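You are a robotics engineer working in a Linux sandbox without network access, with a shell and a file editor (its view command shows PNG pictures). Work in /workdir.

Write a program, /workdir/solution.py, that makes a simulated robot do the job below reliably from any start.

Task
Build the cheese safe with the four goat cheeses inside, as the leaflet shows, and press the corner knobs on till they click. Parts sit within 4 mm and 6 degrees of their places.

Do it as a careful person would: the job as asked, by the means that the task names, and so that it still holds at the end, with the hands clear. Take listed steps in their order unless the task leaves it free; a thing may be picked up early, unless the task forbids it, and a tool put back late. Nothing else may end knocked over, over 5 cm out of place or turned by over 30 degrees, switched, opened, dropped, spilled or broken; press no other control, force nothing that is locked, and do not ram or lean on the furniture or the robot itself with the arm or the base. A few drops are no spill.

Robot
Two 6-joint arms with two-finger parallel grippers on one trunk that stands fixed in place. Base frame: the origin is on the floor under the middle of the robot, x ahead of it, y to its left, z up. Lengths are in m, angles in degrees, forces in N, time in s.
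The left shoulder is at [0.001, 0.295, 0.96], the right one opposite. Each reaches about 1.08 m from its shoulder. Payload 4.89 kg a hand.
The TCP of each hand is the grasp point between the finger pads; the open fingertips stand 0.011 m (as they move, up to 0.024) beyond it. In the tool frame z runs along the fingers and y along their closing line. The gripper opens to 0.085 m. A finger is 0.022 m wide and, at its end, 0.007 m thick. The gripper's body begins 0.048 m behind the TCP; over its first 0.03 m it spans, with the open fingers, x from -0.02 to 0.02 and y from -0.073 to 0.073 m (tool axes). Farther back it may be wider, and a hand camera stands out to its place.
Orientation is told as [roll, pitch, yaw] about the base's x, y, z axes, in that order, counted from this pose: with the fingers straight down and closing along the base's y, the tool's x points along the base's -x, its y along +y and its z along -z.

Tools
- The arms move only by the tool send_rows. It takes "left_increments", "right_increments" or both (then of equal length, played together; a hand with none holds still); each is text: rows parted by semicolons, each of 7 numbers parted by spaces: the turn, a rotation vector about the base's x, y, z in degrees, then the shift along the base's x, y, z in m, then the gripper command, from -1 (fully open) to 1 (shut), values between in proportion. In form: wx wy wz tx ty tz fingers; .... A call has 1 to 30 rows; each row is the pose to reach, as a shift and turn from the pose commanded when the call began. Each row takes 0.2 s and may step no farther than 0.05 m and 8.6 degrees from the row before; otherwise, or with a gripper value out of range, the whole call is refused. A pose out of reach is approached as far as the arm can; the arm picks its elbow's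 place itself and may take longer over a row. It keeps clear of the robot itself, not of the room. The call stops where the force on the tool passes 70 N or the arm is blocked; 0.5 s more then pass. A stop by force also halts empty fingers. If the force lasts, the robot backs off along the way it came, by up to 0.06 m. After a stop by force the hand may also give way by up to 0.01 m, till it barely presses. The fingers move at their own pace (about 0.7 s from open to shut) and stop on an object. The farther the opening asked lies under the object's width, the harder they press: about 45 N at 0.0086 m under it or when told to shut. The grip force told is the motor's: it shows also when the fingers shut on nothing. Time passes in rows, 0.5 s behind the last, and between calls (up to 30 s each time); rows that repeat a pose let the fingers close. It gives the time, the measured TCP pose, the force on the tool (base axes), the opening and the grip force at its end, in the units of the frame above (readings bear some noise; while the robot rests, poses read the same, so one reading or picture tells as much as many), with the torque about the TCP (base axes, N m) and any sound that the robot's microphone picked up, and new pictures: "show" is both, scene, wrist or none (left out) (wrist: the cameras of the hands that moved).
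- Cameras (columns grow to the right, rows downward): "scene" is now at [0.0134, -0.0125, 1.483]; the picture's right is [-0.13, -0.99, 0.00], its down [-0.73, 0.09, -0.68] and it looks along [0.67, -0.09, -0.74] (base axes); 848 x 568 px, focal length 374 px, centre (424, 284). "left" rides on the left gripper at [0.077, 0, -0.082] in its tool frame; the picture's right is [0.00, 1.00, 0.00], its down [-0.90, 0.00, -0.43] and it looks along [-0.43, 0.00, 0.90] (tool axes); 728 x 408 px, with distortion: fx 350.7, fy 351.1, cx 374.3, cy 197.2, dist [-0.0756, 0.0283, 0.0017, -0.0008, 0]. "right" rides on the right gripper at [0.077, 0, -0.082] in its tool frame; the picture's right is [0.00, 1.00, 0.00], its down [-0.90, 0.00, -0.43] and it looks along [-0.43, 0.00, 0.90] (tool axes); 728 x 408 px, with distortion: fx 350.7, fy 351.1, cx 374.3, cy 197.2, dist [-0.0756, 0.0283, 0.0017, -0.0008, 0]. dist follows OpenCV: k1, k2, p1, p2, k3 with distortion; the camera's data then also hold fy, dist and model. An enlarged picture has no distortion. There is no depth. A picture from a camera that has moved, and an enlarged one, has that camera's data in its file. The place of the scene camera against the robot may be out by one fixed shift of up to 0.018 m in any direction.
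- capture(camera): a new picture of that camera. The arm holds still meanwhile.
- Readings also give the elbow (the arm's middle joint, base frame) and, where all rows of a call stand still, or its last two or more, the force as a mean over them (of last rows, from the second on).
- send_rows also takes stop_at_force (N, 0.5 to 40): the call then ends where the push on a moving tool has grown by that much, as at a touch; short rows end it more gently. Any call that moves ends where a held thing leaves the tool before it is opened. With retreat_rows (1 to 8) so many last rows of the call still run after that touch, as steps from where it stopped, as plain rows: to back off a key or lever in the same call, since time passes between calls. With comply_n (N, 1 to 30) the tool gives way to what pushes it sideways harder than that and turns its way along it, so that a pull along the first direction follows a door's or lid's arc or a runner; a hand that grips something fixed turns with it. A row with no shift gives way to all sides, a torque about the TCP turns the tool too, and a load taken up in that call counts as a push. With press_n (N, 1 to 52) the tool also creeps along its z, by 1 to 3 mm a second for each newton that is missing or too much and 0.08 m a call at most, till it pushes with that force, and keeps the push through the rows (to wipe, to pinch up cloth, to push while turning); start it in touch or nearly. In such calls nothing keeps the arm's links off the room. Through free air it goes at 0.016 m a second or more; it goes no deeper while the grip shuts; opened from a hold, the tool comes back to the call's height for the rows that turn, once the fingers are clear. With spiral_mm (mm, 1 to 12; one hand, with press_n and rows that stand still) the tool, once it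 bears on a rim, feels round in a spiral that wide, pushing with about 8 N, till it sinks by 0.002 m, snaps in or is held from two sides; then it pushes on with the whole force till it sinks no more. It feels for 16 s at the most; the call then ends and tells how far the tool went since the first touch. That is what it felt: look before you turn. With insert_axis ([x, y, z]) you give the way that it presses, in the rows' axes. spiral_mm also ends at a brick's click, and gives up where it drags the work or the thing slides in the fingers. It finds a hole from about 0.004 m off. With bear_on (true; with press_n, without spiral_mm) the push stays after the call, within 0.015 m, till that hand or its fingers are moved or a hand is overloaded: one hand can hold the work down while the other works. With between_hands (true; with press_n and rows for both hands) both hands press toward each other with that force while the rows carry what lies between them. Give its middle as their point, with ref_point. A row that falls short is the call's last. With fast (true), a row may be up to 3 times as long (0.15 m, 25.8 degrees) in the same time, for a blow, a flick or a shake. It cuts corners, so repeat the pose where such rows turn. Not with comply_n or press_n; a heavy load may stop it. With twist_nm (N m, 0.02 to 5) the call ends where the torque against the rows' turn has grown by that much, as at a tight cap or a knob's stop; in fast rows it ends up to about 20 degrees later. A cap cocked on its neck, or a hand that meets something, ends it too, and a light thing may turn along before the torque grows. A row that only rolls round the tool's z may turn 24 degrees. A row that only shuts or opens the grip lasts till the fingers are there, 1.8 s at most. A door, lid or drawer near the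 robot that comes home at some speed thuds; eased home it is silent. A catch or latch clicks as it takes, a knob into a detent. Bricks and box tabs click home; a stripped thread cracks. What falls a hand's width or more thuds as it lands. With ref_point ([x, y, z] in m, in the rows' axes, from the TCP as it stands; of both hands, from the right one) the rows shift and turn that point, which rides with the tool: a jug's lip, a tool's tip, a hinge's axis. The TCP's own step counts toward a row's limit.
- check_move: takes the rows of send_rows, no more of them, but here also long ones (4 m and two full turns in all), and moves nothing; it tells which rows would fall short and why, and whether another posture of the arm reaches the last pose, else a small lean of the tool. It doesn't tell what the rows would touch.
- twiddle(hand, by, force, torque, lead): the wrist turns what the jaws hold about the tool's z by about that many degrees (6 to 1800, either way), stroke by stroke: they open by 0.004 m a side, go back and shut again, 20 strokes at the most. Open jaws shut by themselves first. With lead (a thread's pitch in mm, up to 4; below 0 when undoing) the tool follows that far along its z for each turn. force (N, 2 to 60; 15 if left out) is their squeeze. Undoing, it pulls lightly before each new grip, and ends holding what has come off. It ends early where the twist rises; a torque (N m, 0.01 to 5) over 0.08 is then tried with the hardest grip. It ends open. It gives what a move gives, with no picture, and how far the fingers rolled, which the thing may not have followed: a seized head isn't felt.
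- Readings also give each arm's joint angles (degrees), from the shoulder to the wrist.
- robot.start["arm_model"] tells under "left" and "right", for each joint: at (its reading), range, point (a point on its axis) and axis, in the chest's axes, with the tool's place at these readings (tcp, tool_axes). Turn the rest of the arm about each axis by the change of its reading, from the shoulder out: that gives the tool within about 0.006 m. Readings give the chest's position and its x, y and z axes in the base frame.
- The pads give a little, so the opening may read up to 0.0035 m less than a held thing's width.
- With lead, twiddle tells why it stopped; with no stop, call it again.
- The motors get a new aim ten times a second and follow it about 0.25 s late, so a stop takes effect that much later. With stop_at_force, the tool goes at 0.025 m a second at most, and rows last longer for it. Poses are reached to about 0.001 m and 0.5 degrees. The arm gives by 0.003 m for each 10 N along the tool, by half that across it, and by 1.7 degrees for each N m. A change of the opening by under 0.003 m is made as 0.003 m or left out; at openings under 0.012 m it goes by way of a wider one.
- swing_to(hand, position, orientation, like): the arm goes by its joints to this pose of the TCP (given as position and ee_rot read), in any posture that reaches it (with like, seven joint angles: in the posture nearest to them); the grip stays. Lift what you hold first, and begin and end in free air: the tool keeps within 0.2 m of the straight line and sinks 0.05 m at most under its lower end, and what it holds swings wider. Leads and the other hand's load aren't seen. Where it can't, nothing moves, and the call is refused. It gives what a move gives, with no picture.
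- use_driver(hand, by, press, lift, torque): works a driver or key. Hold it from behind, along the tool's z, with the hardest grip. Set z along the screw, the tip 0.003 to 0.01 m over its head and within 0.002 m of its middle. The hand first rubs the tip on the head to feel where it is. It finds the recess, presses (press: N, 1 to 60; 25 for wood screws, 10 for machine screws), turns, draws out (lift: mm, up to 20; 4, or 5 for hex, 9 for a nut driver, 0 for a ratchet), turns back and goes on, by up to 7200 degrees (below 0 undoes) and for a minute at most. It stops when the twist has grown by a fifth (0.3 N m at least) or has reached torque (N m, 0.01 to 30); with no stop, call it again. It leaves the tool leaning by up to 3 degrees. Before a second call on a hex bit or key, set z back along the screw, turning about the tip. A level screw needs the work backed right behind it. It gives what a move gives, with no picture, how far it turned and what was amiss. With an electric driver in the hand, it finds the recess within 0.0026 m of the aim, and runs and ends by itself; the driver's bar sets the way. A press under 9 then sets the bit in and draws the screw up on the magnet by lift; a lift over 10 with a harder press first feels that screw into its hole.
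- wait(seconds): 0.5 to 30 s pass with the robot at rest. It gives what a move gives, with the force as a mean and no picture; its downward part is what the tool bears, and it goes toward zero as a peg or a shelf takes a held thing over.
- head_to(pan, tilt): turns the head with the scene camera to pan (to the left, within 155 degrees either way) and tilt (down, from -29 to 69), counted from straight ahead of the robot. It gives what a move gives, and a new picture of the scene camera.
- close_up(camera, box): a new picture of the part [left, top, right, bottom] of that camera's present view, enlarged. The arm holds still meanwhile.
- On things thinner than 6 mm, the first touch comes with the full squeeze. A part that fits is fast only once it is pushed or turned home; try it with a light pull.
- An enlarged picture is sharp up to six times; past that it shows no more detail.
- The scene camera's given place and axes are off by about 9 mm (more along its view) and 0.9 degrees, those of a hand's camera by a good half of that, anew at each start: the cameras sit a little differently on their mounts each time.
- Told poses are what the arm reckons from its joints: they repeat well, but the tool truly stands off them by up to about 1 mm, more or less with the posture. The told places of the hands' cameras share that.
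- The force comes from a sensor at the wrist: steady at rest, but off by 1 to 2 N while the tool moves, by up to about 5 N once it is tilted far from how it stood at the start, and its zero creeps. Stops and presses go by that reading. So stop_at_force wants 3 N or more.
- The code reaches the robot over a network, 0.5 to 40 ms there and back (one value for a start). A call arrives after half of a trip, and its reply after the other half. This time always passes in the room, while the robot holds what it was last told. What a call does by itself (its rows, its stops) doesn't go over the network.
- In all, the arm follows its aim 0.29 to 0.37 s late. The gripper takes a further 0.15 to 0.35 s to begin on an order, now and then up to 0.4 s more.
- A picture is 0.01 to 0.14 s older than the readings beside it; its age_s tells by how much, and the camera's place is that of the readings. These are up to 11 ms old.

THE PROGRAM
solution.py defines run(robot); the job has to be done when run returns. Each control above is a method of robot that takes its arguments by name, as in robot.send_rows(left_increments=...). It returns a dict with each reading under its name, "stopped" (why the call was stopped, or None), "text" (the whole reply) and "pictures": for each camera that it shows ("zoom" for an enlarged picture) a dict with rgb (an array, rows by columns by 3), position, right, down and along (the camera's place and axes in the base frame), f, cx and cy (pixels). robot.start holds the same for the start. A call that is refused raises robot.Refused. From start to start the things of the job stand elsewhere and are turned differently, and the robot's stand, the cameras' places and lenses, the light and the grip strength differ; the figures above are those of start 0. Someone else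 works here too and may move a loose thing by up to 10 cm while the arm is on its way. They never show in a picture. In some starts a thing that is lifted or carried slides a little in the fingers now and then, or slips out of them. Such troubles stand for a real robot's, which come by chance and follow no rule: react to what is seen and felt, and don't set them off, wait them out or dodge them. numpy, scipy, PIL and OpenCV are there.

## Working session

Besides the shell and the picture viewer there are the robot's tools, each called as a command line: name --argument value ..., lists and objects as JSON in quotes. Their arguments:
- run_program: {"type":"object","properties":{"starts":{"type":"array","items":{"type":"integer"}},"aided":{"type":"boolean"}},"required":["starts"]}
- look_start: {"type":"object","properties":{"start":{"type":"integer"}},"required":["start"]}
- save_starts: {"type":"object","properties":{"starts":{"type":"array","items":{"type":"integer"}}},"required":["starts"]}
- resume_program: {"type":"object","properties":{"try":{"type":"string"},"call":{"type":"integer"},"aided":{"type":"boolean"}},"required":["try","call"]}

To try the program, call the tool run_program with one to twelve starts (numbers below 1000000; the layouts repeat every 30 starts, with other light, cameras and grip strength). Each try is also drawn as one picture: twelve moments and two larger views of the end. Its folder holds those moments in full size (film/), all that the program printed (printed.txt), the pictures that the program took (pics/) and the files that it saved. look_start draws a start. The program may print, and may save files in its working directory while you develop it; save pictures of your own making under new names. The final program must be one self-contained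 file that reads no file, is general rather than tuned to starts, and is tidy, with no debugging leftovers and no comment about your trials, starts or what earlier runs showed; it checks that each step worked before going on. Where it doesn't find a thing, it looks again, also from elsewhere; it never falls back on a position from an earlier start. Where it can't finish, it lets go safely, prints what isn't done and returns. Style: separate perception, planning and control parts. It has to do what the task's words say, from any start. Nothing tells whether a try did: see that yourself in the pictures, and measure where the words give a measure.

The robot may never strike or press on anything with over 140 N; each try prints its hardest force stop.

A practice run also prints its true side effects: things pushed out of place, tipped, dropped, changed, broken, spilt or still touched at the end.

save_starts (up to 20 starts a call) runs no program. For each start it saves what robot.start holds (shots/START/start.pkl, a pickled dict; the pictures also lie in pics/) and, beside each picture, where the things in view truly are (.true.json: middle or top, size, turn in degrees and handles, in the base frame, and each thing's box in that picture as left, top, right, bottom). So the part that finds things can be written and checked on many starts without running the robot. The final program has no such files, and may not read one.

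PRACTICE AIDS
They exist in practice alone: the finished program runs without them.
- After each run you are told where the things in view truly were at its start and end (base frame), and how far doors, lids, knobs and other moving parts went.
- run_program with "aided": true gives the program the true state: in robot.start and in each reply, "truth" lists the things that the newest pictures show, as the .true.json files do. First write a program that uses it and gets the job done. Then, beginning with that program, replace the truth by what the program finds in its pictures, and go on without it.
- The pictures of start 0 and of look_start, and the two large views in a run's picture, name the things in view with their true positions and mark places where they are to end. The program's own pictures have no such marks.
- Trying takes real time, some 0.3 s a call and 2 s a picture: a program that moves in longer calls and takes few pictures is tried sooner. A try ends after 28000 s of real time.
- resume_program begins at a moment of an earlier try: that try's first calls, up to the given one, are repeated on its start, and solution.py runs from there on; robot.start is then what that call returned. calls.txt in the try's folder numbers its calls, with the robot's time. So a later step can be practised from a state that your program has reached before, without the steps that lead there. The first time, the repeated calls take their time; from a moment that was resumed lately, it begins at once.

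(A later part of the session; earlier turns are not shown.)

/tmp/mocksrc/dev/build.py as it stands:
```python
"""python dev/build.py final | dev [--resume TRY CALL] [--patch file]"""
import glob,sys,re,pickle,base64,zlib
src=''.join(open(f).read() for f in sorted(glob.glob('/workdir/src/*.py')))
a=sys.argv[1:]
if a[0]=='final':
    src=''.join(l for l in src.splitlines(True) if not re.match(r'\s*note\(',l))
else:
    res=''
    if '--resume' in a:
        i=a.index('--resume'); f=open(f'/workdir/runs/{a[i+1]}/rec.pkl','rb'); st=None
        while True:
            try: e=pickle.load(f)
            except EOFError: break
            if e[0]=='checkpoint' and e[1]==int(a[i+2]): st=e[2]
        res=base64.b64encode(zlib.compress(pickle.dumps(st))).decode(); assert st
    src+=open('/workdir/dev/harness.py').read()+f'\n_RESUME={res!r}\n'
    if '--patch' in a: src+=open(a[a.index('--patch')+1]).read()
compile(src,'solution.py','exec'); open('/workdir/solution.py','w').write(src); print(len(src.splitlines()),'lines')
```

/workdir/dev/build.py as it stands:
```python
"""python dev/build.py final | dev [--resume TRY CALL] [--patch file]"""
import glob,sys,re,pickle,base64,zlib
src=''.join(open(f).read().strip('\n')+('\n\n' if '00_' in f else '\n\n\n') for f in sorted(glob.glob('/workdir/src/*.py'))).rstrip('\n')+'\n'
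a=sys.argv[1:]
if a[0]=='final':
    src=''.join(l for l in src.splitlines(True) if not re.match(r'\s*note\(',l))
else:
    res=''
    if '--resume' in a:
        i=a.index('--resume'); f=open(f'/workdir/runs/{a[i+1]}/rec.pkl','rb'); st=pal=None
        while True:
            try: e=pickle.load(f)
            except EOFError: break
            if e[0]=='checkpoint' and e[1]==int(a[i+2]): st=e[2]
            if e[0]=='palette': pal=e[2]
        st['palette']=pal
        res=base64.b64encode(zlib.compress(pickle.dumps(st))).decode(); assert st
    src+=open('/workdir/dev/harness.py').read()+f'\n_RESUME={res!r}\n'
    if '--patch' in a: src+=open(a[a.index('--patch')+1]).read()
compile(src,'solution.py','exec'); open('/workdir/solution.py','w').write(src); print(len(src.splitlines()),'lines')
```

```bash
cd /workdir; export OMP_NUM_THREADS=1 OPENBLAS_NUM_THREADS=1; python dev/build.py final; python dev/lint.py; wc -l solution.py; sed -n 1,520p solution.py
```

```text
2797 lines
unused local snap score
undefined set()
long []
2797 solution.py
"""Builds the cheese safe of the leaflet with the right arm; the left one helps to set fallen parts upright.

The program has four parts: geometry (the shapes of the kit and of the hand), perception (finding
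and measuring things in pictures), planning (grasps and collision-free paths) and control (moving
the arm and carrying out the leaflet's steps). Lengths are in metres, angles in degrees, forces in
newtons; a pose is a 4 x 4 matrix in the base frame unless its name says otherwise.
"""

import collections
import contextlib
import copy
import functools
import itertools
import re
from dataclasses import dataclass, field, replace

import cv2
import numpy as np
from scipy import ndimage
from scipy.optimize import linear_sum_assignment
from scipy.spatial import ConvexHull
from scipy.spatial.transform import Rotation

# ======================================================================================
# Geometry
# ======================================================================================

X, Y, Z = np.eye(3)


def unit(vector):
    return vector / np.maximum(np.linalg.norm(vector, axis=-1, keepdims=True), 1e-12)


def dot(first, second):
    return (first * second).sum(axis=-1)


def frame(rotation, position):
    result = np.eye(4)
    result[:3, :3] = rotation
    result[:3, 3] = position
    return result


def shift(vector):
    return frame(np.eye(3), vector)


def turn(rotation_vector):
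    return frame(Rotation.from_rotvec(rotation_vector, degrees=True).as_matrix(), (0, 0, 0))


def rigid(pose):
    """The pose without the rounding errors that repeated products would blow up."""
    return frame(Rotation.from_matrix(pose[:3, :3]).as_matrix(), pose[:3, 3])


def inverse(pose):
    return frame(pose[:3, :3].T, -pose[:3, :3].T @ pose[:3, 3])


def apply(pose, points):
    return np.asarray(points) @ pose[:3, :3].T + pose[:3, 3]


def apply_each(poses, points):
    return points @ poses[..., :3, :3].swapaxes(-1, -2) + poses[..., None, :3, 3]


def difference(start, end):
    """The turn and the shift, both about the base's axes, that lead from one pose to another."""
    rotation = Rotation.from_matrix(end[:3, :3] @ start[:3, :3].T)
    return rotation.as_rotvec(degrees=True), end[:3, 3] - start[:3, 3]


def displaced(pose, rotation_vector, vector):
    return frame(turn(rotation_vector)[:3, :3] @ pose[:3, :3], pose[:3, 3] + vector)


def raised(pose, height):
    return shift(height * Z) @ pose


def at_height(pose, other):
    return raised(pose, other[2, 3] - pose[2, 3])


def yaw_of(pose):
    return np.degrees(np.arctan2(pose[1, 0], pose[0, 0]))


def levelled(pose):
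    return shift(pose[:3, 3]) @ turn(yaw_of(pose) * Z)


def distance(first, second):
    return np.linalg.norm(first[:3, 3] - second[:3, 3])


def angle_between(first, second):
    return np.degrees(np.arccos(np.clip(unit(first) @ unit(second), -1, 1)))


def turn_between(first, second):
    return np.linalg.norm(difference(first, second)[0])


def tilt_of(pose):
    return np.degrees(np.arccos(pose[..., 2, 2].clip(-1, 1)))


def about(point, rotation_vector):
    return shift(point) @ turn(rotation_vector) @ shift(-np.asarray(point))


class Solid:
    """The convex hull of some points."""

    def __init__(self, points):
        hull = ConvexHull(points)
        self.corners = hull.points[hull.vertices]
        self.triangles = hull.points[hull.simplices]
        self.planes = np.unique(hull.equations.round(7), axis=0)
        self.centre = self.corners.mean(axis=0)
        self.radius = np.linalg.norm(self.corners - self.centre, axis=1).max()
        normals = hull.equations[:, :3]
        self.edges = np.array([
            [*hull.points[np.delete(hull.simplices[face], corner)], normals[face], normals[other]]
            for face in range(len(normals)) for corner, other in enumerate(hull.neighbors[face])
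            if other > face and normals[face] @ normals[other] < 0.9999])

    def gap(self, points):
        """How far points lie outside (a lower bound; negative inside)."""
        return (points @ self.planes[:, :3].T + self.planes[:, 3]).max(axis=-1)

    def hides(self, points, eye, inset):
        """Whether the solid, shrunk by inset, stands between each point and the eye."""
        height = points @ self.planes[:, :3].T + self.planes[:, 3] + inset
        rate = (eye - points) @ self.planes[:, :3].T
        crossing = -height / np.where(np.abs(rate) < 1e-12, 1e-12, rate)
        enter = np.where(rate < 0, crossing, 0).max(axis=1).clip(0)
        return enter < np.where(rate >= 0, crossing, 1).min(axis=1).clip(max=1)


def box(xs, ys, zs):
    return Solid(list(itertools.product(xs, ys, zs)))


def block(half_x, half_y, bottom, top):
    return box((-half_x, half_x), (-half_y, half_y), (bottom, top))


def circle(radius, height, centre=(0, 0), sides=32):
    angles = np.arange(sides) * 2 * np.pi / sides
    return np.c_[centre[0] + radius * np.cos(angles), centre[1] + radius * np.sin(angles),
                 np.full(sides, height)]


def square(half, height, centre=(0, 0)):
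    return np.array([[centre[0] + a * half, centre[1] + b * half, height]
                     for a, b in ((1, 1), (-1, 1), (-1, -1), (1, -1))])


def turned_solid(*profile, sides=32):
    """A convex solid of revolution from (radius, height) pairs."""
    return Solid(np.vstack([circle(radius, height, sides=sides) for radius, height in profile]))


def peg(radius, bottom, top):
    return turned_solid((radius, bottom), (radius, top), sides=16)


class Shape:
    """A union of solids, with marks (closed lines) on faces that look up."""

    PIECE = 0.002

    def __init__(self, solids, marks=()):
        self.solids = solids
        self.marks = marks
        self.corners = np.vstack([solid.corners for solid in solids])
        self.centre = (self.corners.min(axis=0) + self.corners.max(axis=0)) / 2
        self.radius = np.linalg.norm(self.corners - self.centre, axis=1).max()

    def gap(self, points):
        return np.min([solid.gap(points) for solid in self.solids], axis=0)

    def middle(self, pose):
        return apply(pose, self.centre)

    def moved(self, pose):
        return Shape([Solid(apply(pose, solid.corners)) for solid in self.solids],
                     [apply(pose, mark) for mark in self.marks])

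    def __add__(self, other):
        return Shape([*self.solids, *other.solids], [*self.marks, *other.marks])

    def skin(self):
        """Points all over the surface, corners first; the larger a solid, the wider apart."""
        points = []
        for solid in self.solids:
            pitch = np.clip(solid.radius / 3, 0.006, 0.014)
            shares = np.linspace(0, 1, int(4 * solid.radius / pitch) + 2)
            weights = np.array([[a, b, 1 - a - b] for a in shares for b in shares if a + b < 1.0001])
            cloud = np.vstack([solid.corners, (weights @ solid.triangles).reshape(-1, 3)])
            first = np.unique(np.round(cloud / pitch), axis=0, return_index=True)[1]
            points.append(cloud[np.union1d(first, np.arange(len(solid.corners)))])
        return np.vstack(points)

    def core(self):
        """Some points that lie evenly spread in the shape."""
        points = np.random.default_rng(0).uniform(self.corners.min(axis=0), self.corners.max(axis=0), (4000, 3))
        return points[self.gap(points) < -0.001][:80]

    def _cut(self, edges):
        pieces = []
        for start, end, first, second in edges:
            count = int(np.ceil(np.linalg.norm(end - start) / self.PIECE))
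            knots = np.linspace(start, end, count + 1)
            pieces += [[a, b, first, second] for a, b in zip(knots, knots[1:])]
        return np.array(pieces).reshape(-1, 4, 3)

    def pieces(self):
        """Short pieces of the union's edges and marks: two ends and two face normals each."""
        pieces = self._cut(np.vstack([solid.edges for solid in self.solids]))
        middle, first, second = pieces[:, :2].mean(axis=1), pieces[:, 2], pieces[:, 3]
        beside = [self.gap(middle + 1e-4 * unit(way)) < 0
                  for way in (first - 0.5 * second, second - 0.5 * first, first + second)]
        real = (beside[0] == beside[1]) & ~beside[2]
        lines = [[a, b, Z, Z] for mark in self.marks for a, b in zip(mark, np.roll(mark, 1, axis=0))]
        return np.vstack([pieces[real], self._cut(lines)])

    def sharp(self):
        cosine = np.einsum("ij,ij->i", self.pieces[:, 2], self.pieces[:, 3])
        return (cosine < 0.8) | (cosine > 0.99999)

    def outline(self, eye):
        """The ends of the pieces that show as lines from the eye, given in the shape's frame."""
        facing = np.einsum("ij,ikj->ik", eye - self.pieces[:, 0], self.pieces[:, 2:]) > 0
        shown = (facing[:, 0] != facing[:, 1]) | (facing[:, 0] & self.sharp)
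        return self.pieces[shown, 0], self.pieces[shown, 1]

    def hides(self, points, eye, inset):
        hidden = np.zeros(len(points), bool)
        sight = unit(points - eye)
        for solid in self.solids:
            toward = solid.centre - eye
            near = (toward @ toward - (sight @ toward) ** 2 < (solid.radius - inset) ** 2) & ~hidden
            if near.any():
                hidden[near] = solid.hides(points[near], eye, inset)
        return hidden


@dataclass(frozen=True)
class Hold:
    """How the fingers take a part. Heights count from the part's underside."""

    height: float   # middle of the stretch that the pads close on
    depth: float    # how far the fingertips reach past that
    lowest: float   # no fingertip goes lower
    width: float    # the part's width between the pads
    opening: float  # the opening to come and go with
    step: float     # degrees between the directions in which the fingers may close
    leans: tuple    # how far the fingers may lean about that line, toward the camera's side and from it
    squeeze: float = None  # the grip force for a soft part; others get the full grip


@dataclass(frozen=True)
class Catch:
    """How the fingers can take a part that has fallen."""

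    opening: float         # the opening to come with
    places: tuple          # poses on the part; the fingers come down their z and close along their y
    leans: tuple           # how far the fingers may lean about that y
    depths: tuple          # how far the fingertips may reach past a place, the best first
    skews: tuple = (0,)    # how far the pads may slant to the faces until the part is lifted
    offsets: tuple = (0,)  # how far the part may lie off their middle until they close


@dataclass(frozen=True, eq=False)
class Kind:
    """A sort of part. Its frame lies in the middle of its underside, with z up."""

    name: str
    shape: Shape         # as the cameras see it
    body: Shape          # a simpler form, to keep clear of
    contrasts: tuple     # (upright solid, height, tone): how a section stands out from around it
    symmetry: float      # it is the same after this turn; 0 if it is round
    slots: tuple = ()    # its places in the safe, in the floor's frame
    hold: Hold = None
    catch: Catch = None
    lookalike: float = 0  # it looks much the same after this turn
    echoes: tuple = ()   # and after these shifts
    flips: tuple = ()    # and from afar, once it has fallen, after these turns about its middle
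    clear: float = 0.65  # with less of its outline on edges than this, it may have fallen over
    gauze: Shape = None
    stand: Shape = None  # what props it up on the board
    travel: float = 0    # the way from where it can first touch the safe to its place
    force: float = 4     # the push with which it is put in
    press: float = 18    # the push that takes it home where it sticks
    aside: float = 0     # how far off its place it is held for the camera to see past it

    @property
    def half_width(self):
        return np.abs(self.body.corners[:, :2]).max()

    @property
    def height(self):
        return self.body.corners[:, 2].max()


LIGHTER, BROWNER = (0.12, 0, 0), (-0.3, 0.25, -0.25)
YELLOWER, GREYER = (0, 0.1, 0), (0, -0.1, 0)
GREENER, REDDER = (0, 0, 0.15), (0, 0, -0.5)

CORNERS = ((-1, -1), (1, -1), (1, 1), (-1, 1))
POST_PITCH = 0.075
FLOOR_TOP, SLATE_TOP, RACK_TOP, WALL_TOP, ROOF_TOP, PIN_TOP = 0.03, 0.0305, 0.0415, 0.147, 0.157, 0.168


def on_each_side(offset):
    """A place at the front of the safe, and the same at its right, back and left."""
    return tuple(turn(angle * Z) @ shift(offset) for angle in (0, 90, 180, 270))


def in_each_corner(pitch, height):
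    return tuple(shift((a * pitch, b * pitch, height)) for a, b in CORNERS)


def spun(heights, step):
    return tuple(shift(height * Z) @ turn(spin * Z) for height in heights for spin in range(0, 360, step))


def either_way(least, most):
    return tuple(lean for lean in range(-most, most + 1, 15) if abs(lean) >= least)


def describe_floor():
    plate, slate = block(0.095, 0.095, 0, FLOOR_TOP), block(0.063, 0.063, FLOOR_TOP, SLATE_TOP)
    holes = [square(0.0061, FLOOR_TOP, (a * POST_PITCH, b * POST_PITCH)) for a, b in CORNERS]
    return Kind("floor", Shape([plate], [square(0.063, SLATE_TOP), *holes]), Shape([plate]),
                ((plate, FLOOR_TOP, YELLOWER), (slate, SLATE_TOP, GREYER)), symmetry=90)


def describe_rack():
    slats = [box((-0.062, 0.062), (y - 0.0055, y + 0.0055), (0.007, 0.011))
             for y in np.linspace(-0.0565, 0.0565, 8)]
    handle = [turned_solid((0.006, 0.011), (0.006, 0.05)),
              turned_solid((0.006, 0.05), (0.008, 0.057), (0.008, 0.0666), (0.004, 0.069))]
    grate = block(0.062, 0.062, 0, 0.011)
    return Kind("rack", Shape(slats + handle), Shape([grate, peg(0.008, 0.011, 0.069)]),
                ((grate, 0.011, YELLOWER),), symmetry=180, lookalike=90, slots=(shift(SLATE_TOP * Z),),
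                echoes=(0.016 * Y, -0.016 * Y), flips=(90 * Z,),
                hold=Hold(0.062, 0.012, 0.02, 0.016, 0.04, 15, (-30, 30)),
                catch=Catch(0.03, spun((0.061,), 15), either_way(0, 90), (0.01,)))


def describe_cheese():
    wheel = turned_solid((0.0232, 0), (0.025, 0.005), (0.025, 0.017), (0.0235, 0.0213), (0.0231, 0.0218),
                         (0.0225, 0.022))
    return Kind("cheese", Shape([wheel]), Shape([peg(0.025, 0, 0.022)]), ((wheel, 0.018, LIGHTER),),
                symmetry=0, slots=in_each_corner(0.033, RACK_TOP), force=3, clear=0.75,
                hold=Hold(0.012, 0.008, 0.004, 0.0496, 0.062, 15, (-45, 45), squeeze=6),
                catch=Catch(0.06, spun((0.011,), 15), either_way(0, 90), (0.008, 0.003)))


def describe_post():
    """The grooves face +x and +y."""
    span = (0.019, 0.136)
    column = [box((-0.01, 0.005), (-0.01, 0.005), span), box((0.005, 0.01), (-0.01, -0.004), span),
              box((-0.01, -0.004), (0.005, 0.01), span), box((0.004, 0.01), (0.004, 0.01), span)]
    tenon = Solid(np.vstack([square(0.0045, 0), square(0.006, 0.003), square(0.006, 0.019)]))
    pin = turned_solid((0.004, 0.136), (0.004, 0.154), (0.00225, 0.157))
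    shaft, socket = block(0.01, 0.01, *span), block(0.015, 0.015, 0, 0.016)
    return Kind("post", Shape([*column, tenon, pin]), Shape([shaft, tenon, peg(0.004, 0.136, 0.157)]),
                ((socket, 0.004, BROWNER), (socket, 0.014, BROWNER),
                 (shaft, 0.03, LIGHTER), (shaft, 0.08, YELLOWER), (shaft, 0.134, LIGHTER)),
                symmetry=360, lookalike=90, slots=on_each_side((-POST_PITCH, -POST_PITCH, 0.011)),
                echoes=tuple(step * 0.01 * Z for step in (-2, -1, 1, 2)), flips=(180 * X, 90 * Z, 180 * Z, 270 * Z),
                hold=Hold(0.122, 0.013, 0.03, 0.02, 0.036, 90, (-30, 30)),
                catch=Catch(0.032, spun(np.linspace(0.028, 0.127, 12), 90), either_way(30, 150),
                            (0.008, 0.003, -0.002, -0.0055), (0, 15, -15), (0, 0.004, -0.004)),
                stand=Shape([socket]), travel=0.019, force=8)


def describe_panel(name, tone, slots, symmetry, trim=()):
    """The panel runs along x, and -y is its outer side."""
    rails = [block(0.056, 0.0035, 0, 0.012), block(0.056, 0.0035, 0.105, 0.117)]
    stiles = [Solid([[side * x, face * (0.0035 - bevel), z] for face in (-1, 1)
                     for z, bevel in ((0, 0.0015), (0.003, 0), (0.114, 0), (0.117, 0.0015))
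                     for x in (0.056, 0.0693 - bevel)]) for side in (-1, 1)]
    clips = [box((x - 0.01, x + 0.01), (-0.01, 0.01), (0, 0.013)) for x in (-0.05, 0.05)]
    joints = [np.array([(x, -0.003, 0.117), (x, 0.003, 0.117)]) for x in (-0.056, 0.056)]
    sheet = block(0.0693, 0.0035, 0, 0.117)
    borders = ((0, 0.0585, (0, 0.02, -0.02, 0.04, -0.04, 0.058, -0.058)), (90, 0.0693, (0, 0.02, -0.02, 0.04, -0.04)))
    edges = tuple(shift(0.0585 * Z) @ turn((side + flip) * Y) @ shift((along, 0, out - 0.006)) @ turn(spin * Z)
                  for side, out, alongs in borders for along in alongs for flip in (0, 180) for spin in (0, 180))
    return Kind(name, Shape([*rails, *stiles, *trim], joints), Shape([sheet, *trim]),
                ((sheet, 0.007, tone), (sheet, 0.112, tone), *((stile, 0.06, tone) for stile in stiles)),
                symmetry, slots, lookalike=180,
                echoes=tuple(step * 0.0045 * X for step in (-3, -2, -1, 1, 2, 3)),
                flips=(180 * X, 180 * Y, 180 * Z, 90 * Y), gauze=Shape([block(0.056, 0.0005, 0.012, 0.105)]),
                hold=Hold(0.111, 0.012, 0.03, 0.007, 0.026, 180, (-25, 25)), stand=Shape(clips),
                catch=Catch(0.022, edges, either_way(0, 45), (0.012, 0.007, 0.003, 0), (0, 18, -18, 32, -32),
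                            (0, 0.004, -0.004)),
                travel=WALL_TOP - FLOOR_TOP, force=8)


def describe_roof():
    plate = block(0.095, 0.095, 0, 0.01)
    handle = [turned_solid((0.009, 0.01), (0.009, 0.02)),
              turned_solid((0.009, 0.02), (0.014, 0.024), (0.014, 0.036), (0.009, 0.04))]
    holes = [circle(0.0046, 0.01, (a * POST_PITCH, b * POST_PITCH), 16) for a, b in CORNERS]
    return Kind("roof", Shape([plate, *handle], [circle(0.015, 0.01), *holes]),
                Shape([plate, peg(0.014, 0.01, 0.04)]),
                ((plate, 0.01, YELLOWER), (handle[1], 0.032, BROWNER)), symmetry=90,
                slots=(shift(WALL_TOP * Z),), hold=Hold(0.03, 0.01, 0.014, 0.028, 0.05, 5, (-60, -30)),
                catch=Catch(0.042, spun((0.03,), 15), either_way(0, 75), (0.01, 0.005)),
                travel=PIN_TOP - WALL_TOP, force=12, aside=0.1)


def describe_knob():
    dome = [(0.00985 * np.cos(angle), 0.012 + 0.011 * np.sin(angle))
            for angle in np.radians((0, 18, 36, 54, 72, 85))]
    cap = turned_solid((0.00985, 0), *dome)
    return Kind("knob", Shape([cap]), Shape([peg(0.01, 0, 0.023)]), ((cap, 0.011, BROWNER),),
                symmetry=0, slots=in_each_corner(POST_PITCH, ROOF_TOP),
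                hold=Hold(0.008, 0.005, 0.003, 0.0197, 0.038, 15, (-25, 25)), clear=0.85,
                catch=Catch(0.032, spun((0.007,), 15), either_way(0, 120), (0.007, 0.0035, 0.002)),
                flips=(180 * X, *(angle * axis for angle in (45, 90, 135) for axis in circle(1, 0, sides=8))),
                travel=PIN_TOP - ROOF_TOP, force=12, press=38)


LABEL = box((-0.031, 0.031), (-0.0038, -0.003), (0.106, 0.116))
CATCH = box((-0.004, 0.004), (-0.0135, -0.003), (0.002, 0.01))
WALLS = on_each_side((0, -POST_PITCH, FLOOR_TOP))

FLOOR = describe_floor()
RACK = describe_rack()
CHEESE = describe_cheese()
POST = describe_post()
PANEL = describe_panel("gauze panel", GREENER, WALLS[1:], 180)
FRONT = describe_panel("front panel", REDDER, WALLS[:1], 360, (LABEL, CATCH))
ROOF = describe_roof()
KNOB = describe_knob()
LEAFLET_STEPS = (RACK, CHEESE, POST, PANEL, FRONT, ROOF, KNOB)

DOWN = turn(180 * Y)
CAMERA_PLACE = np.array([0.077, 0, -0.082])
FULL_OPENING = 0.085
FINGER_HALF_WIDTH = 0.011


def fingertip(opening):
    """How far the fingertips stand beyond the tool's centre; they move on an arc."""
    return np.sqrt(0.0575 ** 2 - (opening / 2 - 0.0055) ** 2) - 0.033


def open_pads():
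    """The pads of the open fingers as the hand's camera sees them: rubber and backing, with round ends."""
    tip, radius = 0.0103, 0.005
    side = [(FINGER_HALF_WIDTH, tip - 0.0375),
            *((FINGER_HALF_WIDTH - radius * (1 - np.cos(angle)), tip - radius * (1 - np.sin(angle)))
              for angle in np.radians((0, 30, 60, 90)))]
    return Shape([Solid([(a * x, b * (FULL_OPENING / 2 + y), z) for a in (-1, 1) for x, z in side for y in layer])
                  for b in (-1, 1) for layer in ((0, 0.0012), (0.0014, 0.0064))])


@functools.lru_cache(maxsize=None)
def fingers(opening):
    """The two fingers in the tool's frame: pad, finger, inner and outer link of each."""
    tip, inner, spread = fingertip(opening), opening / 2, opening / FULL_OPENING
    knuckle_y, knuckle_z = 0.064 + 0.009 * np.sqrt(spread), -0.064 - 0.024 * spread
    pad = [(FINGER_HALF_WIDTH, inner + y, tip + z) for y in (0, 0.007) for z in (0, -0.0375)]
    finger = [(x, inner + y, tip + z) for x, y, z in (
        (0.008, 0.007, -0.008), (0.008, 0.013, -0.016), (0.0135, 0.001, -0.039), (0.0135, 0.013, -0.039),
        (0.0135, 0.031, -0.047), (0.0135, 0.031, -0.058), (0.0135, 0.001, -0.058))]
    inner_link = [(0.02, y, z) for y, z in (
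        (inner + 0.003, tip - 0.04), (inner + 0.013, tip - 0.042), (inner + 0.013, tip - 0.05),
        (0.021, -0.08), (0.006, -0.08), (0.006, -0.072))]
    outer_link = [(0.022, y, z) for y, z in (
        (inner + 0.031, tip - 0.047), (knuckle_y, knuckle_z + 0.004), (knuckle_y, knuckle_z - 0.006),
        (0.03, -0.092), (0.02, -0.06))]
    return Shape([Solid([(a * x, side * y, z) for a in (-1, 1) for x, y, z in piece])
                  for side in (-1, 1) for piece in (pad, finger, inner_link, outer_link)])


def jaws(opening):
    """Points in the room that the pads sweep as they close, in the tool's frame."""
    tip, across = fingertip(opening), np.linspace(-opening / 2, opening / 2, int(opening / 0.004))
    return np.array(list(itertools.product((-0.008, 0, 0.008), across, tip - np.arange(0.002, 0.03, 0.006))))


@functools.lru_cache(maxsize=None)
def hand(opening):
    """The whole hand in the tool's frame: fingers, palm, body and camera."""
    camera = apply(shift(CAMERA_PLACE) @ turn(-25.4 * Y), block(0.022, 0.026, -0.032, 0.004).corners)
    return fingers(opening) + Shape([block(0.022, 0.04, -0.08, -0.048), peg(0.04, -0.15, -0.075), Solid(camera)])


# ======================================================================================
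# Perception
# ======================================================================================

class View:
    """A picture, its camera, and the hand that stood in front of the camera."""

    DIRECTIONS = 8
    UNSEEN = -10000  # the pixel of a point that isn't in front of the camera

    def __init__(self, picture, mount=np.eye(4), hand=()):
        self.rgb = np.asarray(picture["rgb"], np.float32)
        axes = np.column_stack([picture["right"], picture["down"], picture["along"]])
        self.told = rigid(frame(axes, picture["position"]))
        self.mount = mount
```

```bash
cd /workdir; sed -n 520,1010p solution.py
```

```text
        self.mount = mount
        self.hand = list(hand)
        self.focal = np.array([picture["f"], picture.get("fy", picture["f"])])
        self.middle = np.array([picture["cx"], picture["cy"]]) - 0.5
        self.distortion = picture.get("dist")
        self.size = np.array(self.rgb.shape[1::-1])

    @property
    def pose(self):
        return self.told @ self.mount

    def pixels(self, local):
        """The pixels of points in the camera's frame."""
        depth = np.maximum(local[..., 2], 1e-3)
        x, y = (local[..., 0] / depth).clip(-2, 2), (local[..., 1] / depth).clip(-2, 2)
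        if self.distortion is not None:
            k1, k2, p1, p2, k3 = self.distortion
            r2 = x * x + y * y
            scale = 1 + r2 * (k1 + r2 * (k2 + r2 * k3))
            x, y = (x * scale + 2 * p1 * x * y + p2 * (r2 + 2 * x * x),
                    y * scale + p1 * (r2 + 2 * y * y) + 2 * p2 * x * y)
        pixels = np.stack([x, y], axis=-1) * self.focal + self.middle
        return np.where(local[..., 2:] > 0.01, pixels, self.UNSEEN)

    def project(self, points):
        return self.pixels(apply(inverse(self.pose), points))

    def contains(self, pixels, border=3):
        return ((pixels >= border) & (pixels <= self.size - 1 - border)).all(axis=-1)

    def hidden(self, points, bodies):
        """Whether the hand or one of the bodies, (shape, pose) pairs, hides each point."""
        hidden = np.zeros(len(points), bool)
        eye = self.pose[:3, 3]
        sights = unit(points - eye)
        for shape, pose in [*self.hand, *bodies]:
            toward = shape.middle(pose) - eye
            if (toward @ toward - (sights @ toward) ** 2).min(initial=1) < (shape.radius + 0.001) ** 2:
                back = inverse(pose)
                hidden |= shape.hides(apply(back, points), apply(back, eye), -0.001)
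        return hidden

    def channels(self):
        """Brightness and two colour differences, each scaled so that its grain has a slope of about 1."""
        red, green, blue = np.moveaxis(self.rgb, -1, 0)
        channels = np.dstack([(red + green + blue) / 3, red - green, green - blue])
        slopes = np.gradient(cv2.GaussianBlur(channels, (0, 0), 0.5, sigmaY=1.2), axis=1)[::3, ::3]
        grain = np.percentile(np.abs(slopes), 35, axis=(0, 1)) / 0.454
        return channels / np.maximum(grain, 0.3).astype(np.float32)

    def edge_maps(self):
        """For each direction, how clearly an edge that faces this way passes near each pixel."""
        down, across = np.gradient(cv2.GaussianBlur(self.channels, (0, 0), 0.8), axis=(0, 1))
        slopes = ((across + 1j * down) ** 2).sum(axis=2)
        doubled = np.exp(-2j * np.pi * np.arange(self.DIRECTIONS) / self.DIRECTIONS).astype(np.complex64)
        clear = clarity(np.sqrt(np.abs(slopes)))
        return np.array([cv2.blur(clear * (unit_slopes.real.clip(0) ** 2), (3, 3))
                         for unit_slopes in doubled[:, None, None] * (slopes / (np.abs(slopes) + 1e-6))])

    def uncovered(self):
        """1 where the picture shows the room, 0 where it shows the hand."""
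        mask = np.ones(self.rgb.shape[:2], np.float32)
        for shape, pose in self.hand:
            for solid in shape.solids:
                pixels = self.project(apply(pose, solid.corners)).round().astype(np.int32)
                if pixels.min() > self.UNSEEN:
                    cv2.fillConvexPoly(mask, cv2.convexHull(pixels), 0)
        return cv2.erode(mask, np.ones((7, 7)))

    def tones(self):
        """Lightness, yellowness and greenness. Their differences don't depend on exposure or colour cast."""
        red, green, blue = np.moveaxis(np.log(cv2.GaussianBlur(self.rgb, (0, 0), 0.8) + 12), -1, 0)
        return np.dstack([(red + green + blue) / 3, (red + green) / 2 - blue, green - red])

    def render(self, scenery):
        """For each pixel, which thing of the scenery it shows (-1 for none), and how far ahead that is."""
        grid = np.dstack(np.meshgrid(*(np.arange(0, length, 2) for length in self.size)))
        slopes = cv2.undistortPoints(((grid - self.middle) / self.focal).reshape(-1, 1, 2), np.eye(3),
                                     np.array(self.distortion, float))
        rays = np.dstack([slopes.reshape(grid.shape), np.ones(grid.shape[:2])]).astype(np.float32)
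        sights = unit(rays)
        things, depths = np.full(grid.shape[:2], -1), np.full(grid.shape[:2], np.inf)
        for index, (shape, pose) in enumerate(scenery):
            local = inverse(self.pose) @ pose
            for solid in shape.solids:
                toward = apply(local, solid.centre)
                near = toward @ toward - (sights @ toward) ** 2 < solid.radius ** 2
                normals = solid.planes[:, :3] @ local[:3, :3].T
                rates = rays[near] @ normals.T + 1e-9
                crossings = (normals @ local[:3, 3] - solid.planes[:, 3]) / rates
                enter = np.where(rates < 0, crossings, 0).max(axis=1, initial=0)
                leave = np.where(rates > 0, crossings, np.inf).min(axis=1, initial=np.inf)
                hit = (enter > 0) & (enter < np.minimum(leave, depths[near]))
                near[near] = hit
                things[near], depths[near] = index, enter[hit]
        return tuple(image.repeat(2, axis=0).repeat(2, axis=1)[:self.size[1], :self.size[0]]
                     for image in (things, depths))

    def sample(self, image, points):
        return cv2.remap(image, self.project(points).astype(np.float32), None, cv2.INTER_LINEAR)

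    def tones_at(self, points, bodies):
        """The tones of those points that the picture shows."""
        shown = self.contains(self.project(points)) & ~self.hidden(points, bodies)
        return self.sample(self.tones, points[None])[0, shown]


def clarity(slope):
    """From 0 for a slope that may be grain to 1 for a sharp edge."""
    return (slope > 5) * slope / (slope + 12)


class EdgeSamples:
    """Points on a shape's visible outline, and the picture's edges on a line across each."""

    STEP = 0.5

    def __init__(self, view, shape, pose, others, reach=None, count=400):
        self.view, self.pose = view, pose
        eye = apply(inverse(pose), view.pose[:3, 3])
        starts, ends = shape.outline(eye)
        from_px, to_px = view.project(apply(pose, starts)), view.project(apply(pose, ends))
        lengths = np.linalg.norm(to_px - from_px, axis=1) * view.contains(from_px) * view.contains(to_px)
        totals = np.cumsum(lengths)
        self.spacing = max(3.0, totals[-1] / count)
        marks = np.arange(1.0, totals[-1], self.spacing)
        index = np.searchsorted(totals, marks)
        share = ((totals[index] - marks) / lengths[index])[:, None]
        self.points = ends[index] + share * (starts[index] - ends[index])
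        if not len(marks):
            return
        shown = ~shape.hides(self.points, eye, 1e-4) & ~view.hidden(apply(pose, self.points), others)
        self.points = self.points[shown]
        along = unit(to_px - from_px)[index[shown]]
        self.normals = along[:, ::-1] * (1, -1)
        self.origins = view.project(apply(pose, self.points))
        if reach and shown.any():
            self.pixel = np.linalg.norm(self.points - eye, axis=1).mean() / view.focal[0]
            self._scan(along, min(60.0, reach / self.pixel + 2.0))

    def support(self, shifts):
        """How much of the outline lies near edges of the picture after each of these shifts."""
        pixels = self.view.project(apply(self.pose, self.points + shifts[:, None])).round().astype(int)
        columns, rows = np.moveaxis(pixels.clip(0, self.view.size - 1), -1, 0)
        angles = np.arctan2(self.normals[:, 1], self.normals[:, 0])
        directions = np.round(angles / np.pi * View.DIRECTIONS).astype(int) % View.DIRECTIONS
        return self.spacing * self.view.edge_maps[directions, rows, columns].sum(axis=1)

    def _scan(self, along, span):
        """Finds the colour steps on each line: their offsets in pixels and their strengths."""
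        steps = np.arange(-int(span / self.STEP) - 6, int(span / self.STEP) + 7) * self.STEP
        lines = self.origins[:, None] + steps[:, None] * self.normals[:, None]
        profile = np.mean([
            cv2.remap(self.view.channels, (lines + side * along[:, None]).astype(np.float32), None,
                      cv2.INTER_CUBIC, borderMode=cv2.BORDER_REPLICATE)
            for side in (-1.5, 0.0, 1.5)], axis=0)
        slope = ndimage.gaussian_filter1d(profile, 1.5, axis=1, order=1) / self.STEP
        slope = np.linalg.norm(slope, axis=2)[:, 5:-5]
        before, here, after = slope[:, :-2], slope[:, 1:-1], slope[:, 2:]
        peak = (here > before) & (here >= after)
        bend = np.minimum(before - 2 * here + after, -1e-6)
        self.offsets = steps[6:-6] + self.STEP * (0.5 * (before - after) / bend).clip(-1, 1)
        self.strengths = peak * clarity(here)

    def predicted(self, pose, camera=None):
        """Where the points fall on their lines for another pose of the shape or the camera."""
        camera = self.view.pose if camera is None else camera
        pixels = self.view.pixels(apply(inverse(camera) @ pose, self.points))
        return np.einsum("ij,ij->i", pixels - self.origins, self.normals)

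    def match(self, predicted, width):
        """The miss to the likeliest edge of each point, and how far that edge is trusted."""
        misses = self.offsets - predicted[:, None]
        likely = self.strengths * np.exp(-0.5 * (misses / width) ** 2)
        best = np.arange(len(misses)), likely.argmax(axis=1)
        return misses[best], likely[best]


def adjust(sample, place, spread, reaches):
    """Finds the parameters that bring outlines onto the pictures' edges.

    sample(parameters, reach) gives EdgeSamples, place(parameters, samples) their predicted offsets,
    and spread is each parameter's standard deviation about zero. Returns the parameters, and for
    each view the pixels of outline that lie on an edge and those that show at all.
    """
    spread = np.asarray(spread, float)
    free = np.flatnonzero(spread)
    values = np.zeros(len(spread))
    for reach in reaches:
        groups = [group for group in sample(values, reach) if len(group.points) > 4]
        if not groups:
            return values, np.zeros(0), np.zeros(0)
        slopes = []
        for group in groups:
            base = place(values, group)
            slopes.append(np.column_stack([
                (place(values + 0.01 * spread * np.eye(len(spread))[k], group) - base) / 0.01
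                for k in free]))
        for narrowing in (0.6, 0.6, 0.45, 0.45, 0.3, 0.3, 0.2, 0.2):
            normal, pull = np.eye(len(free)), -values[free] / spread[free]
            for group, slope in zip(groups, slopes):
                width = max(1.0, narrowing * reach / group.pixel)
                misses, trust = group.match(place(values, group), width)
                weights = trust / (4 * width ** 2)
                normal += slope.T @ (slope * weights[:, None])
                pull += slope.T @ (misses * weights)
            values[free] += np.linalg.solve(normal, pull) * spread[free]
    matched = []
    for group in groups:
        width = max(1.0, 0.0004 / group.pixel)
        misses, trust = group.match(place(values, group), width)
        matched.append(group.spacing * np.sum((np.abs(misses) < width) & (trust > 0.12)))
    return values, np.array(matched), np.array([group.spacing * len(group.points) for group in groups])


@dataclass(eq=False)
class Fit:
    pose: np.ndarray
    matched: np.ndarray  # for each view, the pixels of outline that lie on edges
    shown: np.ndarray    # and all that it shows

    @property
    def length(self):
        return self.shown.sum()

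    @property
    def quality(self):
        return self.matched.sum() / max(self.length, 1)

    @property
    def convincing(self):
        return self.quality > 0.6 and self.length > 40

    @property
    def evidence(self):
        return self.length * (self.quality - 0.55)

    def witnesses(self, length):
        """How many views show at least that much of the outline, and bear it out."""
        return np.sum((self.shown > length) & (self.matched > 0.55 * self.shown))


def best_of(fits):
    return max(fits, key=lambda fit: fit.evidence)


def snap(shape, guesses, views, others, span=0.016, pitch=0.002):
    """The level shift of one of the guessed poses that puts most of the outline near edges."""
    offsets = np.arange(-span, span + pitch / 2, pitch)
    shifts = np.array(list(itertools.product(offsets, offsets, (0.0,))))
    scores = np.zeros((len(guesses), len(shifts)))
    for guess, score in zip(guesses, scores):
        groups = [EdgeSamples(view, shape, guess, others, count=120) for view in views]
        groups = [group for group in groups if len(group.points)]
        score += sum(group.support(shifts) for group in groups)
        score /= 20 + sum(group.spacing * len(group.points) for group in groups)
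    guess, index = np.unravel_index(scores.argmax(), scores.shape)
    return guesses[guess] @ shift(shifts[index])


def fit_shape(shape, guess, views, spread, others=(), axes=None, reaches=(0.005, 0.002, 0.001)):
    """Refines a pose. spread holds its three shifts and three turns about axes (or its own)."""
    axes = guess if axes is None else axes
    relative = inverse(axes) @ guess

    def posed(values):
        return axes @ shift(values[:3]) @ turn(values[3:]) @ relative

    values, *support = adjust(
        lambda values, reach: [EdgeSamples(view, shape, posed(values), others, reach) for view in views],
        lambda values, group: group.predicted(posed(values)), spread, reaches)
    return Fit(rigid(posed(values)), *support)


def align(view, sights):
    """Takes out a view's own small turn, by known things: (shape, pose, the bodies around it)."""
    values = adjust(
        lambda values, reach: [EdgeSamples(view, *sight, reach, count=100) for sight in sights],
        lambda values, group: group.predicted(group.pose, view.pose @ turn(values)), (0.25, 0.25, 0.25),
        (0.002,))[0]
    view.mount = view.mount @ turn(values)


def fit_mount(shape, guess, views, doubt):
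    """Corrects the views' mount, whose place is off by about doubt, by a shape that stands still."""
    mount = views[0].mount

    def posed(values):
        return guess @ shift(values[:3]) @ turn(values[3:6])

    def mounted(values):
        return mount @ shift(values[6:9]) @ turn(values[9:])

    def sample(values, reach):
        for view in views:
            view.mount = mounted(values)
        return [EdgeSamples(view, shape, posed(values), (), reach) for view in views]

    values, *support = adjust(
        sample, lambda values, group: group.predicted(posed(values), group.view.told @ mounted(values)),
        (0.01, 0.01, 0.01, 0.2, 0.2, 2.0, doubt, doubt, doubt, 0.7, 0.7, 0.7), (0.02, 0.012, 0.005, 0.002, 0.001))
    for view in views:
        view.mount = mounted(values)
    return Fit(rigid(posed(values)), *support)


def fit_pads(views):
    """Where the open pads seem to be, in the tool's frame, in views of the hand's camera."""
    views = [copy.copy(view) for view in views]
    for view in views:
        (_, tool), = view.hand
        view.told, view.hand = inverse(tool) @ view.told, []
    pads = open_pads()
    starts = itertools.product((-0.0015, 0.0015), (-0.001, 0.001), np.arange(-0.013, 0.014, 0.002))
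    rough = best_of(fit_shape(pads, shift(start), views[:1], (0.001, 0.001, 0.001, 0, 0, 0), reaches=(0.002, 0.001))
                    for start in starts)
    return fit_shape(pads, rough.pose, views, (0.001, 0.001, 0.001, 0, 0, 0), reaches=(0.001, 0.0005))


def calibrate(shape, guess, views):
    """Sets the true mount of the hand's camera in its views, and fits the shape that they show.

    The shape tells how the camera is turned; the pads tell better where it sits.
    """
    fit = fit_mount(shape, guess, views, 0.006)
    pads = fit_pads(views)
    if pads.quality < 0.3:
        return fit
    for view in views:
        (_, tool), = view.hand
        view.mount = inverse(view.told) @ tool @ inverse(pads.pose) @ inverse(tool) @ view.pose
    return fit_mount(shape, fit.pose, views, 0.0002)


@dataclass
class Area:
    """A level rectangle to search in: its frame, its ranges along that frame's x and y, and a grid."""

    pose: np.ndarray
    xs: tuple
    ys: tuple
    pitch: float = 0.003

    def widened(self, along, across, **changes):
        return replace(self, xs=np.add(self.xs, (-along, along)), ys=np.add(self.ys, (-across, across)), **changes)

    def grid(self, height=0.0, rim=0):
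        """The grid's points in the base frame, with rim more of them on each side."""
        xs, ys = (low + self.pitch * np.arange(-rim, round((high - low) / self.pitch) + 1 + rim)
                  for low, high in (self.xs, self.ys))
        x, y = np.meshgrid(xs, ys)
        return apply(self.pose, np.dstack([x, y, np.full_like(x, height)]))


def rim_points(solid, count=20):
    """Points round the solid as seen from above, and the outward direction at each."""
    flat = np.unique(solid.corners[:, :2].round(6), axis=0)
    ring = flat[ConvexHull(flat).vertices]
    sides = np.roll(ring, -1, axis=0) - ring
    ends = np.cumsum(np.linalg.norm(sides, axis=1))
    marks = (np.arange(count) + 0.5) * ends[-1] / count
    index = np.searchsorted(ends, marks)
    along = unit(sides[index])
    return ring[index] + sides[index] - (ends[index] - marks)[:, None] * along, along[:, ::-1] * (1, -1)


def contrasts(kind, views, area, yaws):
    """For each turn and each place of the area's grid, how far it stands out the way this kind of part does."""
    rim = int((1.5 * kind.half_width + 0.03) / area.pitch)
    rows, columns = area.grid().shape[:2]
    scores = np.zeros((len(yaws), rows, columns), np.float32)
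    for solid, height, tone in kind.contrasts:
        points, outward = rim_points(solid)
        pairs = np.stack([points - 0.8 * area.pitch * outward, points + 2 * area.pitch * outward], axis=1)
        total, weight = np.zeros_like(scores), np.full_like(scores, 0.25 * len(points))
        grid = area.grid(height, rim)
        for view in views:
            seen = view.sample(view.uncovered, grid)
            layer = view.sample(view.tones, grid) @ np.float32(np.divide(tone, np.dot(tone, tone)))
            for index, yaw in enumerate(yaws):
                for pair in np.round(pairs @ turn(yaw * Z)[:2, :2].T / area.pitch).astype(int) + rim:
                    inside, outside = (np.s_[y:y + rows, x:x + columns] for x, y in pair)
                    valid = seen[inside] * seen[outside]
                    total[index] += valid * np.clip(layer[inside] - layer[outside], -0.5, 1)
                    weight[index] += valid
        scores += total / weight / len(kind.contrasts)
    return scores


def spot(kind, views, area, count):
    """The places in the area that look most like this kind of part, as (contrast, rough pose)."""
    period = min(kind.lookalike or kind.symmetry, 180)
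    yaws = np.arange(0, period, 6 if kind.half_width > 0.03 else 30) if period else (0,)
    scores, cells = contrasts(kind, views, area, yaws), area.grid()
    best, best_yaw = scores.max(axis=0), np.take(yaws, scores.argmax(axis=0))
    peaks = np.argwhere((best == ndimage.maximum_filter(best, 7)) & (best > 0.2))
    return [(best[peak], frame(area.pose[:3, :3], cells[peak]) @ turn(best_yaw[peak] * Z))
            for peak in sorted(map(tuple, peaks), key=lambda peak: -best[peak])[:count]]


def measure(kind, guess, views, others, doubt):
    """The fit of a part that stands level, about that far from the guess."""
    swing = min(8, np.degrees(doubt / kind.half_width)) if kind.symmetry else 0
    reaches = [reach for reach in (0.012, 0.006, 0.003, 0.0015, 0.001) if reach <= 2 * doubt]
    return fit_shape(kind.shape, guess, views, (doubt, doubt, 0.0005, 0, 0, swing), others, reaches=reaches)


def label_evidence(pose, views, others):
    """Above 0 if the views show the front panel's label where this pose has it, below 0 if they show none."""
    label, rail = (apply(pose, [(side * x, -0.004, z) for side in (-1, 1) for x in xs for z in (0.1095, 0.1125)])
                   for xs in (np.linspace(0.002, 0.028, 7), np.linspace(0.037, 0.053, 5)))
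    total = 0.0
    for view in views:
        frontal = unit(label.mean(axis=0) - view.pose[:3, 3]) @ pose[:3, 1]
        tones = [view.tones_at(points, others) for points in (label, rail)]
        if frontal > 0.25 and min(map(len, tones)) > 6:
            paler = np.median(tones[0][:, 2]) - np.median(tones[1][:, 2])
            total += frontal * (np.clip(paler / -REDDER[2], 0, 1) - 0.5)
    return total


def measure_surely(kind, guess, views, others):
    """Measures a part, and tries the shifts and turns after which it looks much the same."""
    fit = measure(kind, guess, views, others, 0.002)
    echoes = [fit.pose @ shift(echo) for echo in kind.echoes if not echo[2]]
    fit = best_of([fit, *(measure(kind, echo, views, others, 0.002) for echo in echoes)])
    turns = np.arange(kind.lookalike, kind.symmetry, kind.lookalike) if kind.lookalike else ()
    fits = [fit, *(measure(kind, fit.pose @ turn(angle * Z), views, others, 0.001) for angle in turns)]
    return max(fits, key=lambda fit: label_evidence(fit.pose, views, others)) if kind is FRONT else best_of(fits)


def taken(point, bodies):
    return any(shape.gap(apply(inverse(pose), point)) < 0.009 for shape, pose in bodies)


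def overlaps(kind, pose, bodies, depth=0.0025):
    """Whether a part at this pose is sunk that deep in one of the bodies, other than a stand of its kind."""
    points, middle = apply(pose, kind.body.skin), kind.body.middle(pose)
    near = [(shape, other) for shape, other in bodies
            if np.linalg.norm(middle - shape.middle(other)) < kind.body.radius + shape.radius]
    return any(shape.gap(apply(inverse(other), points)).min() < -depth for shape, other in near
               if shape is not kind.stand)


def find(kind, count, views, area, others, witnesses):
    """The fits of up to count parts of a kind in the area, each borne out by that many views."""
    if count < 1:
        return []
    others, found = list(others), []
    turns = np.arange(-2, 3) * (3 if kind.half_width > 0.03 else 15) if kind.symmetry else (0,)
    guesses = (guess for _, guess in spot(kind, views, area, 300) if not taken(kind.body.middle(guess), others))
    guesses, tried = itertools.islice(guesses, 8 + 4 * count), []

    def likely(fit):
        return (fit.length > 3000 * kind.shape.radius and fit.quality > 0.4 and not overlaps(kind, fit.pose, others)
                and contrasts(kind, views, Area(fit.pose, (0, 0), (0, 0)), (0,)).item() > 0.1)

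    while len(found) < count:
        tried = [measure(kind, fit.pose, views, others, 0.002) for fit in tried if likely(fit)]
        for guess in guesses:
            snapped = snap(kind.shape, [guess @ turn(angle * Z) for angle in turns], views, others)
            tried.append(measure(kind, snapped, views, others, 0.002))
            if tried[-1].quality > 0.7 and likely(tried[-1]):
                break
        best = max(filter(likely, tried), key=lambda fit: fit.quality, default=None)
        tried = [fit for fit in tried if fit is not best]
        best = best and measure_surely(kind, best.pose, views, others)
        if best is None or not best.convincing:
            break
        if best.witnesses(2000 * kind.shape.radius) >= witnesses:
            found.append(best)
            others.append((kind.body, best.pose))
    return found


def find_floor(view):
    """The pose of the safe's floor in a picture of the whole table, or None."""
    fits = []
    for height in np.arange(0.55, 0.96, 0.05):
        area = Area(shift(height * Z), (0.3, 1.2), (-0.8, 0.8), 0.007)
        for contrast, guess in spot(FLOOR, [view], area, 2):
            fit = fit_shape(FLOOR.shape, guess, [view], (0.03, 0.03, 0.03, 0, 0, 5), reaches=(0.012, 0.006, 0.003))
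            if contrast > 0.45 and fit.quality > 0.7:
                fits.append((contrast + fit.quality, fit.pose))
    return max(fits, key=lambda pair: pair[0])[1] if fits else None
```

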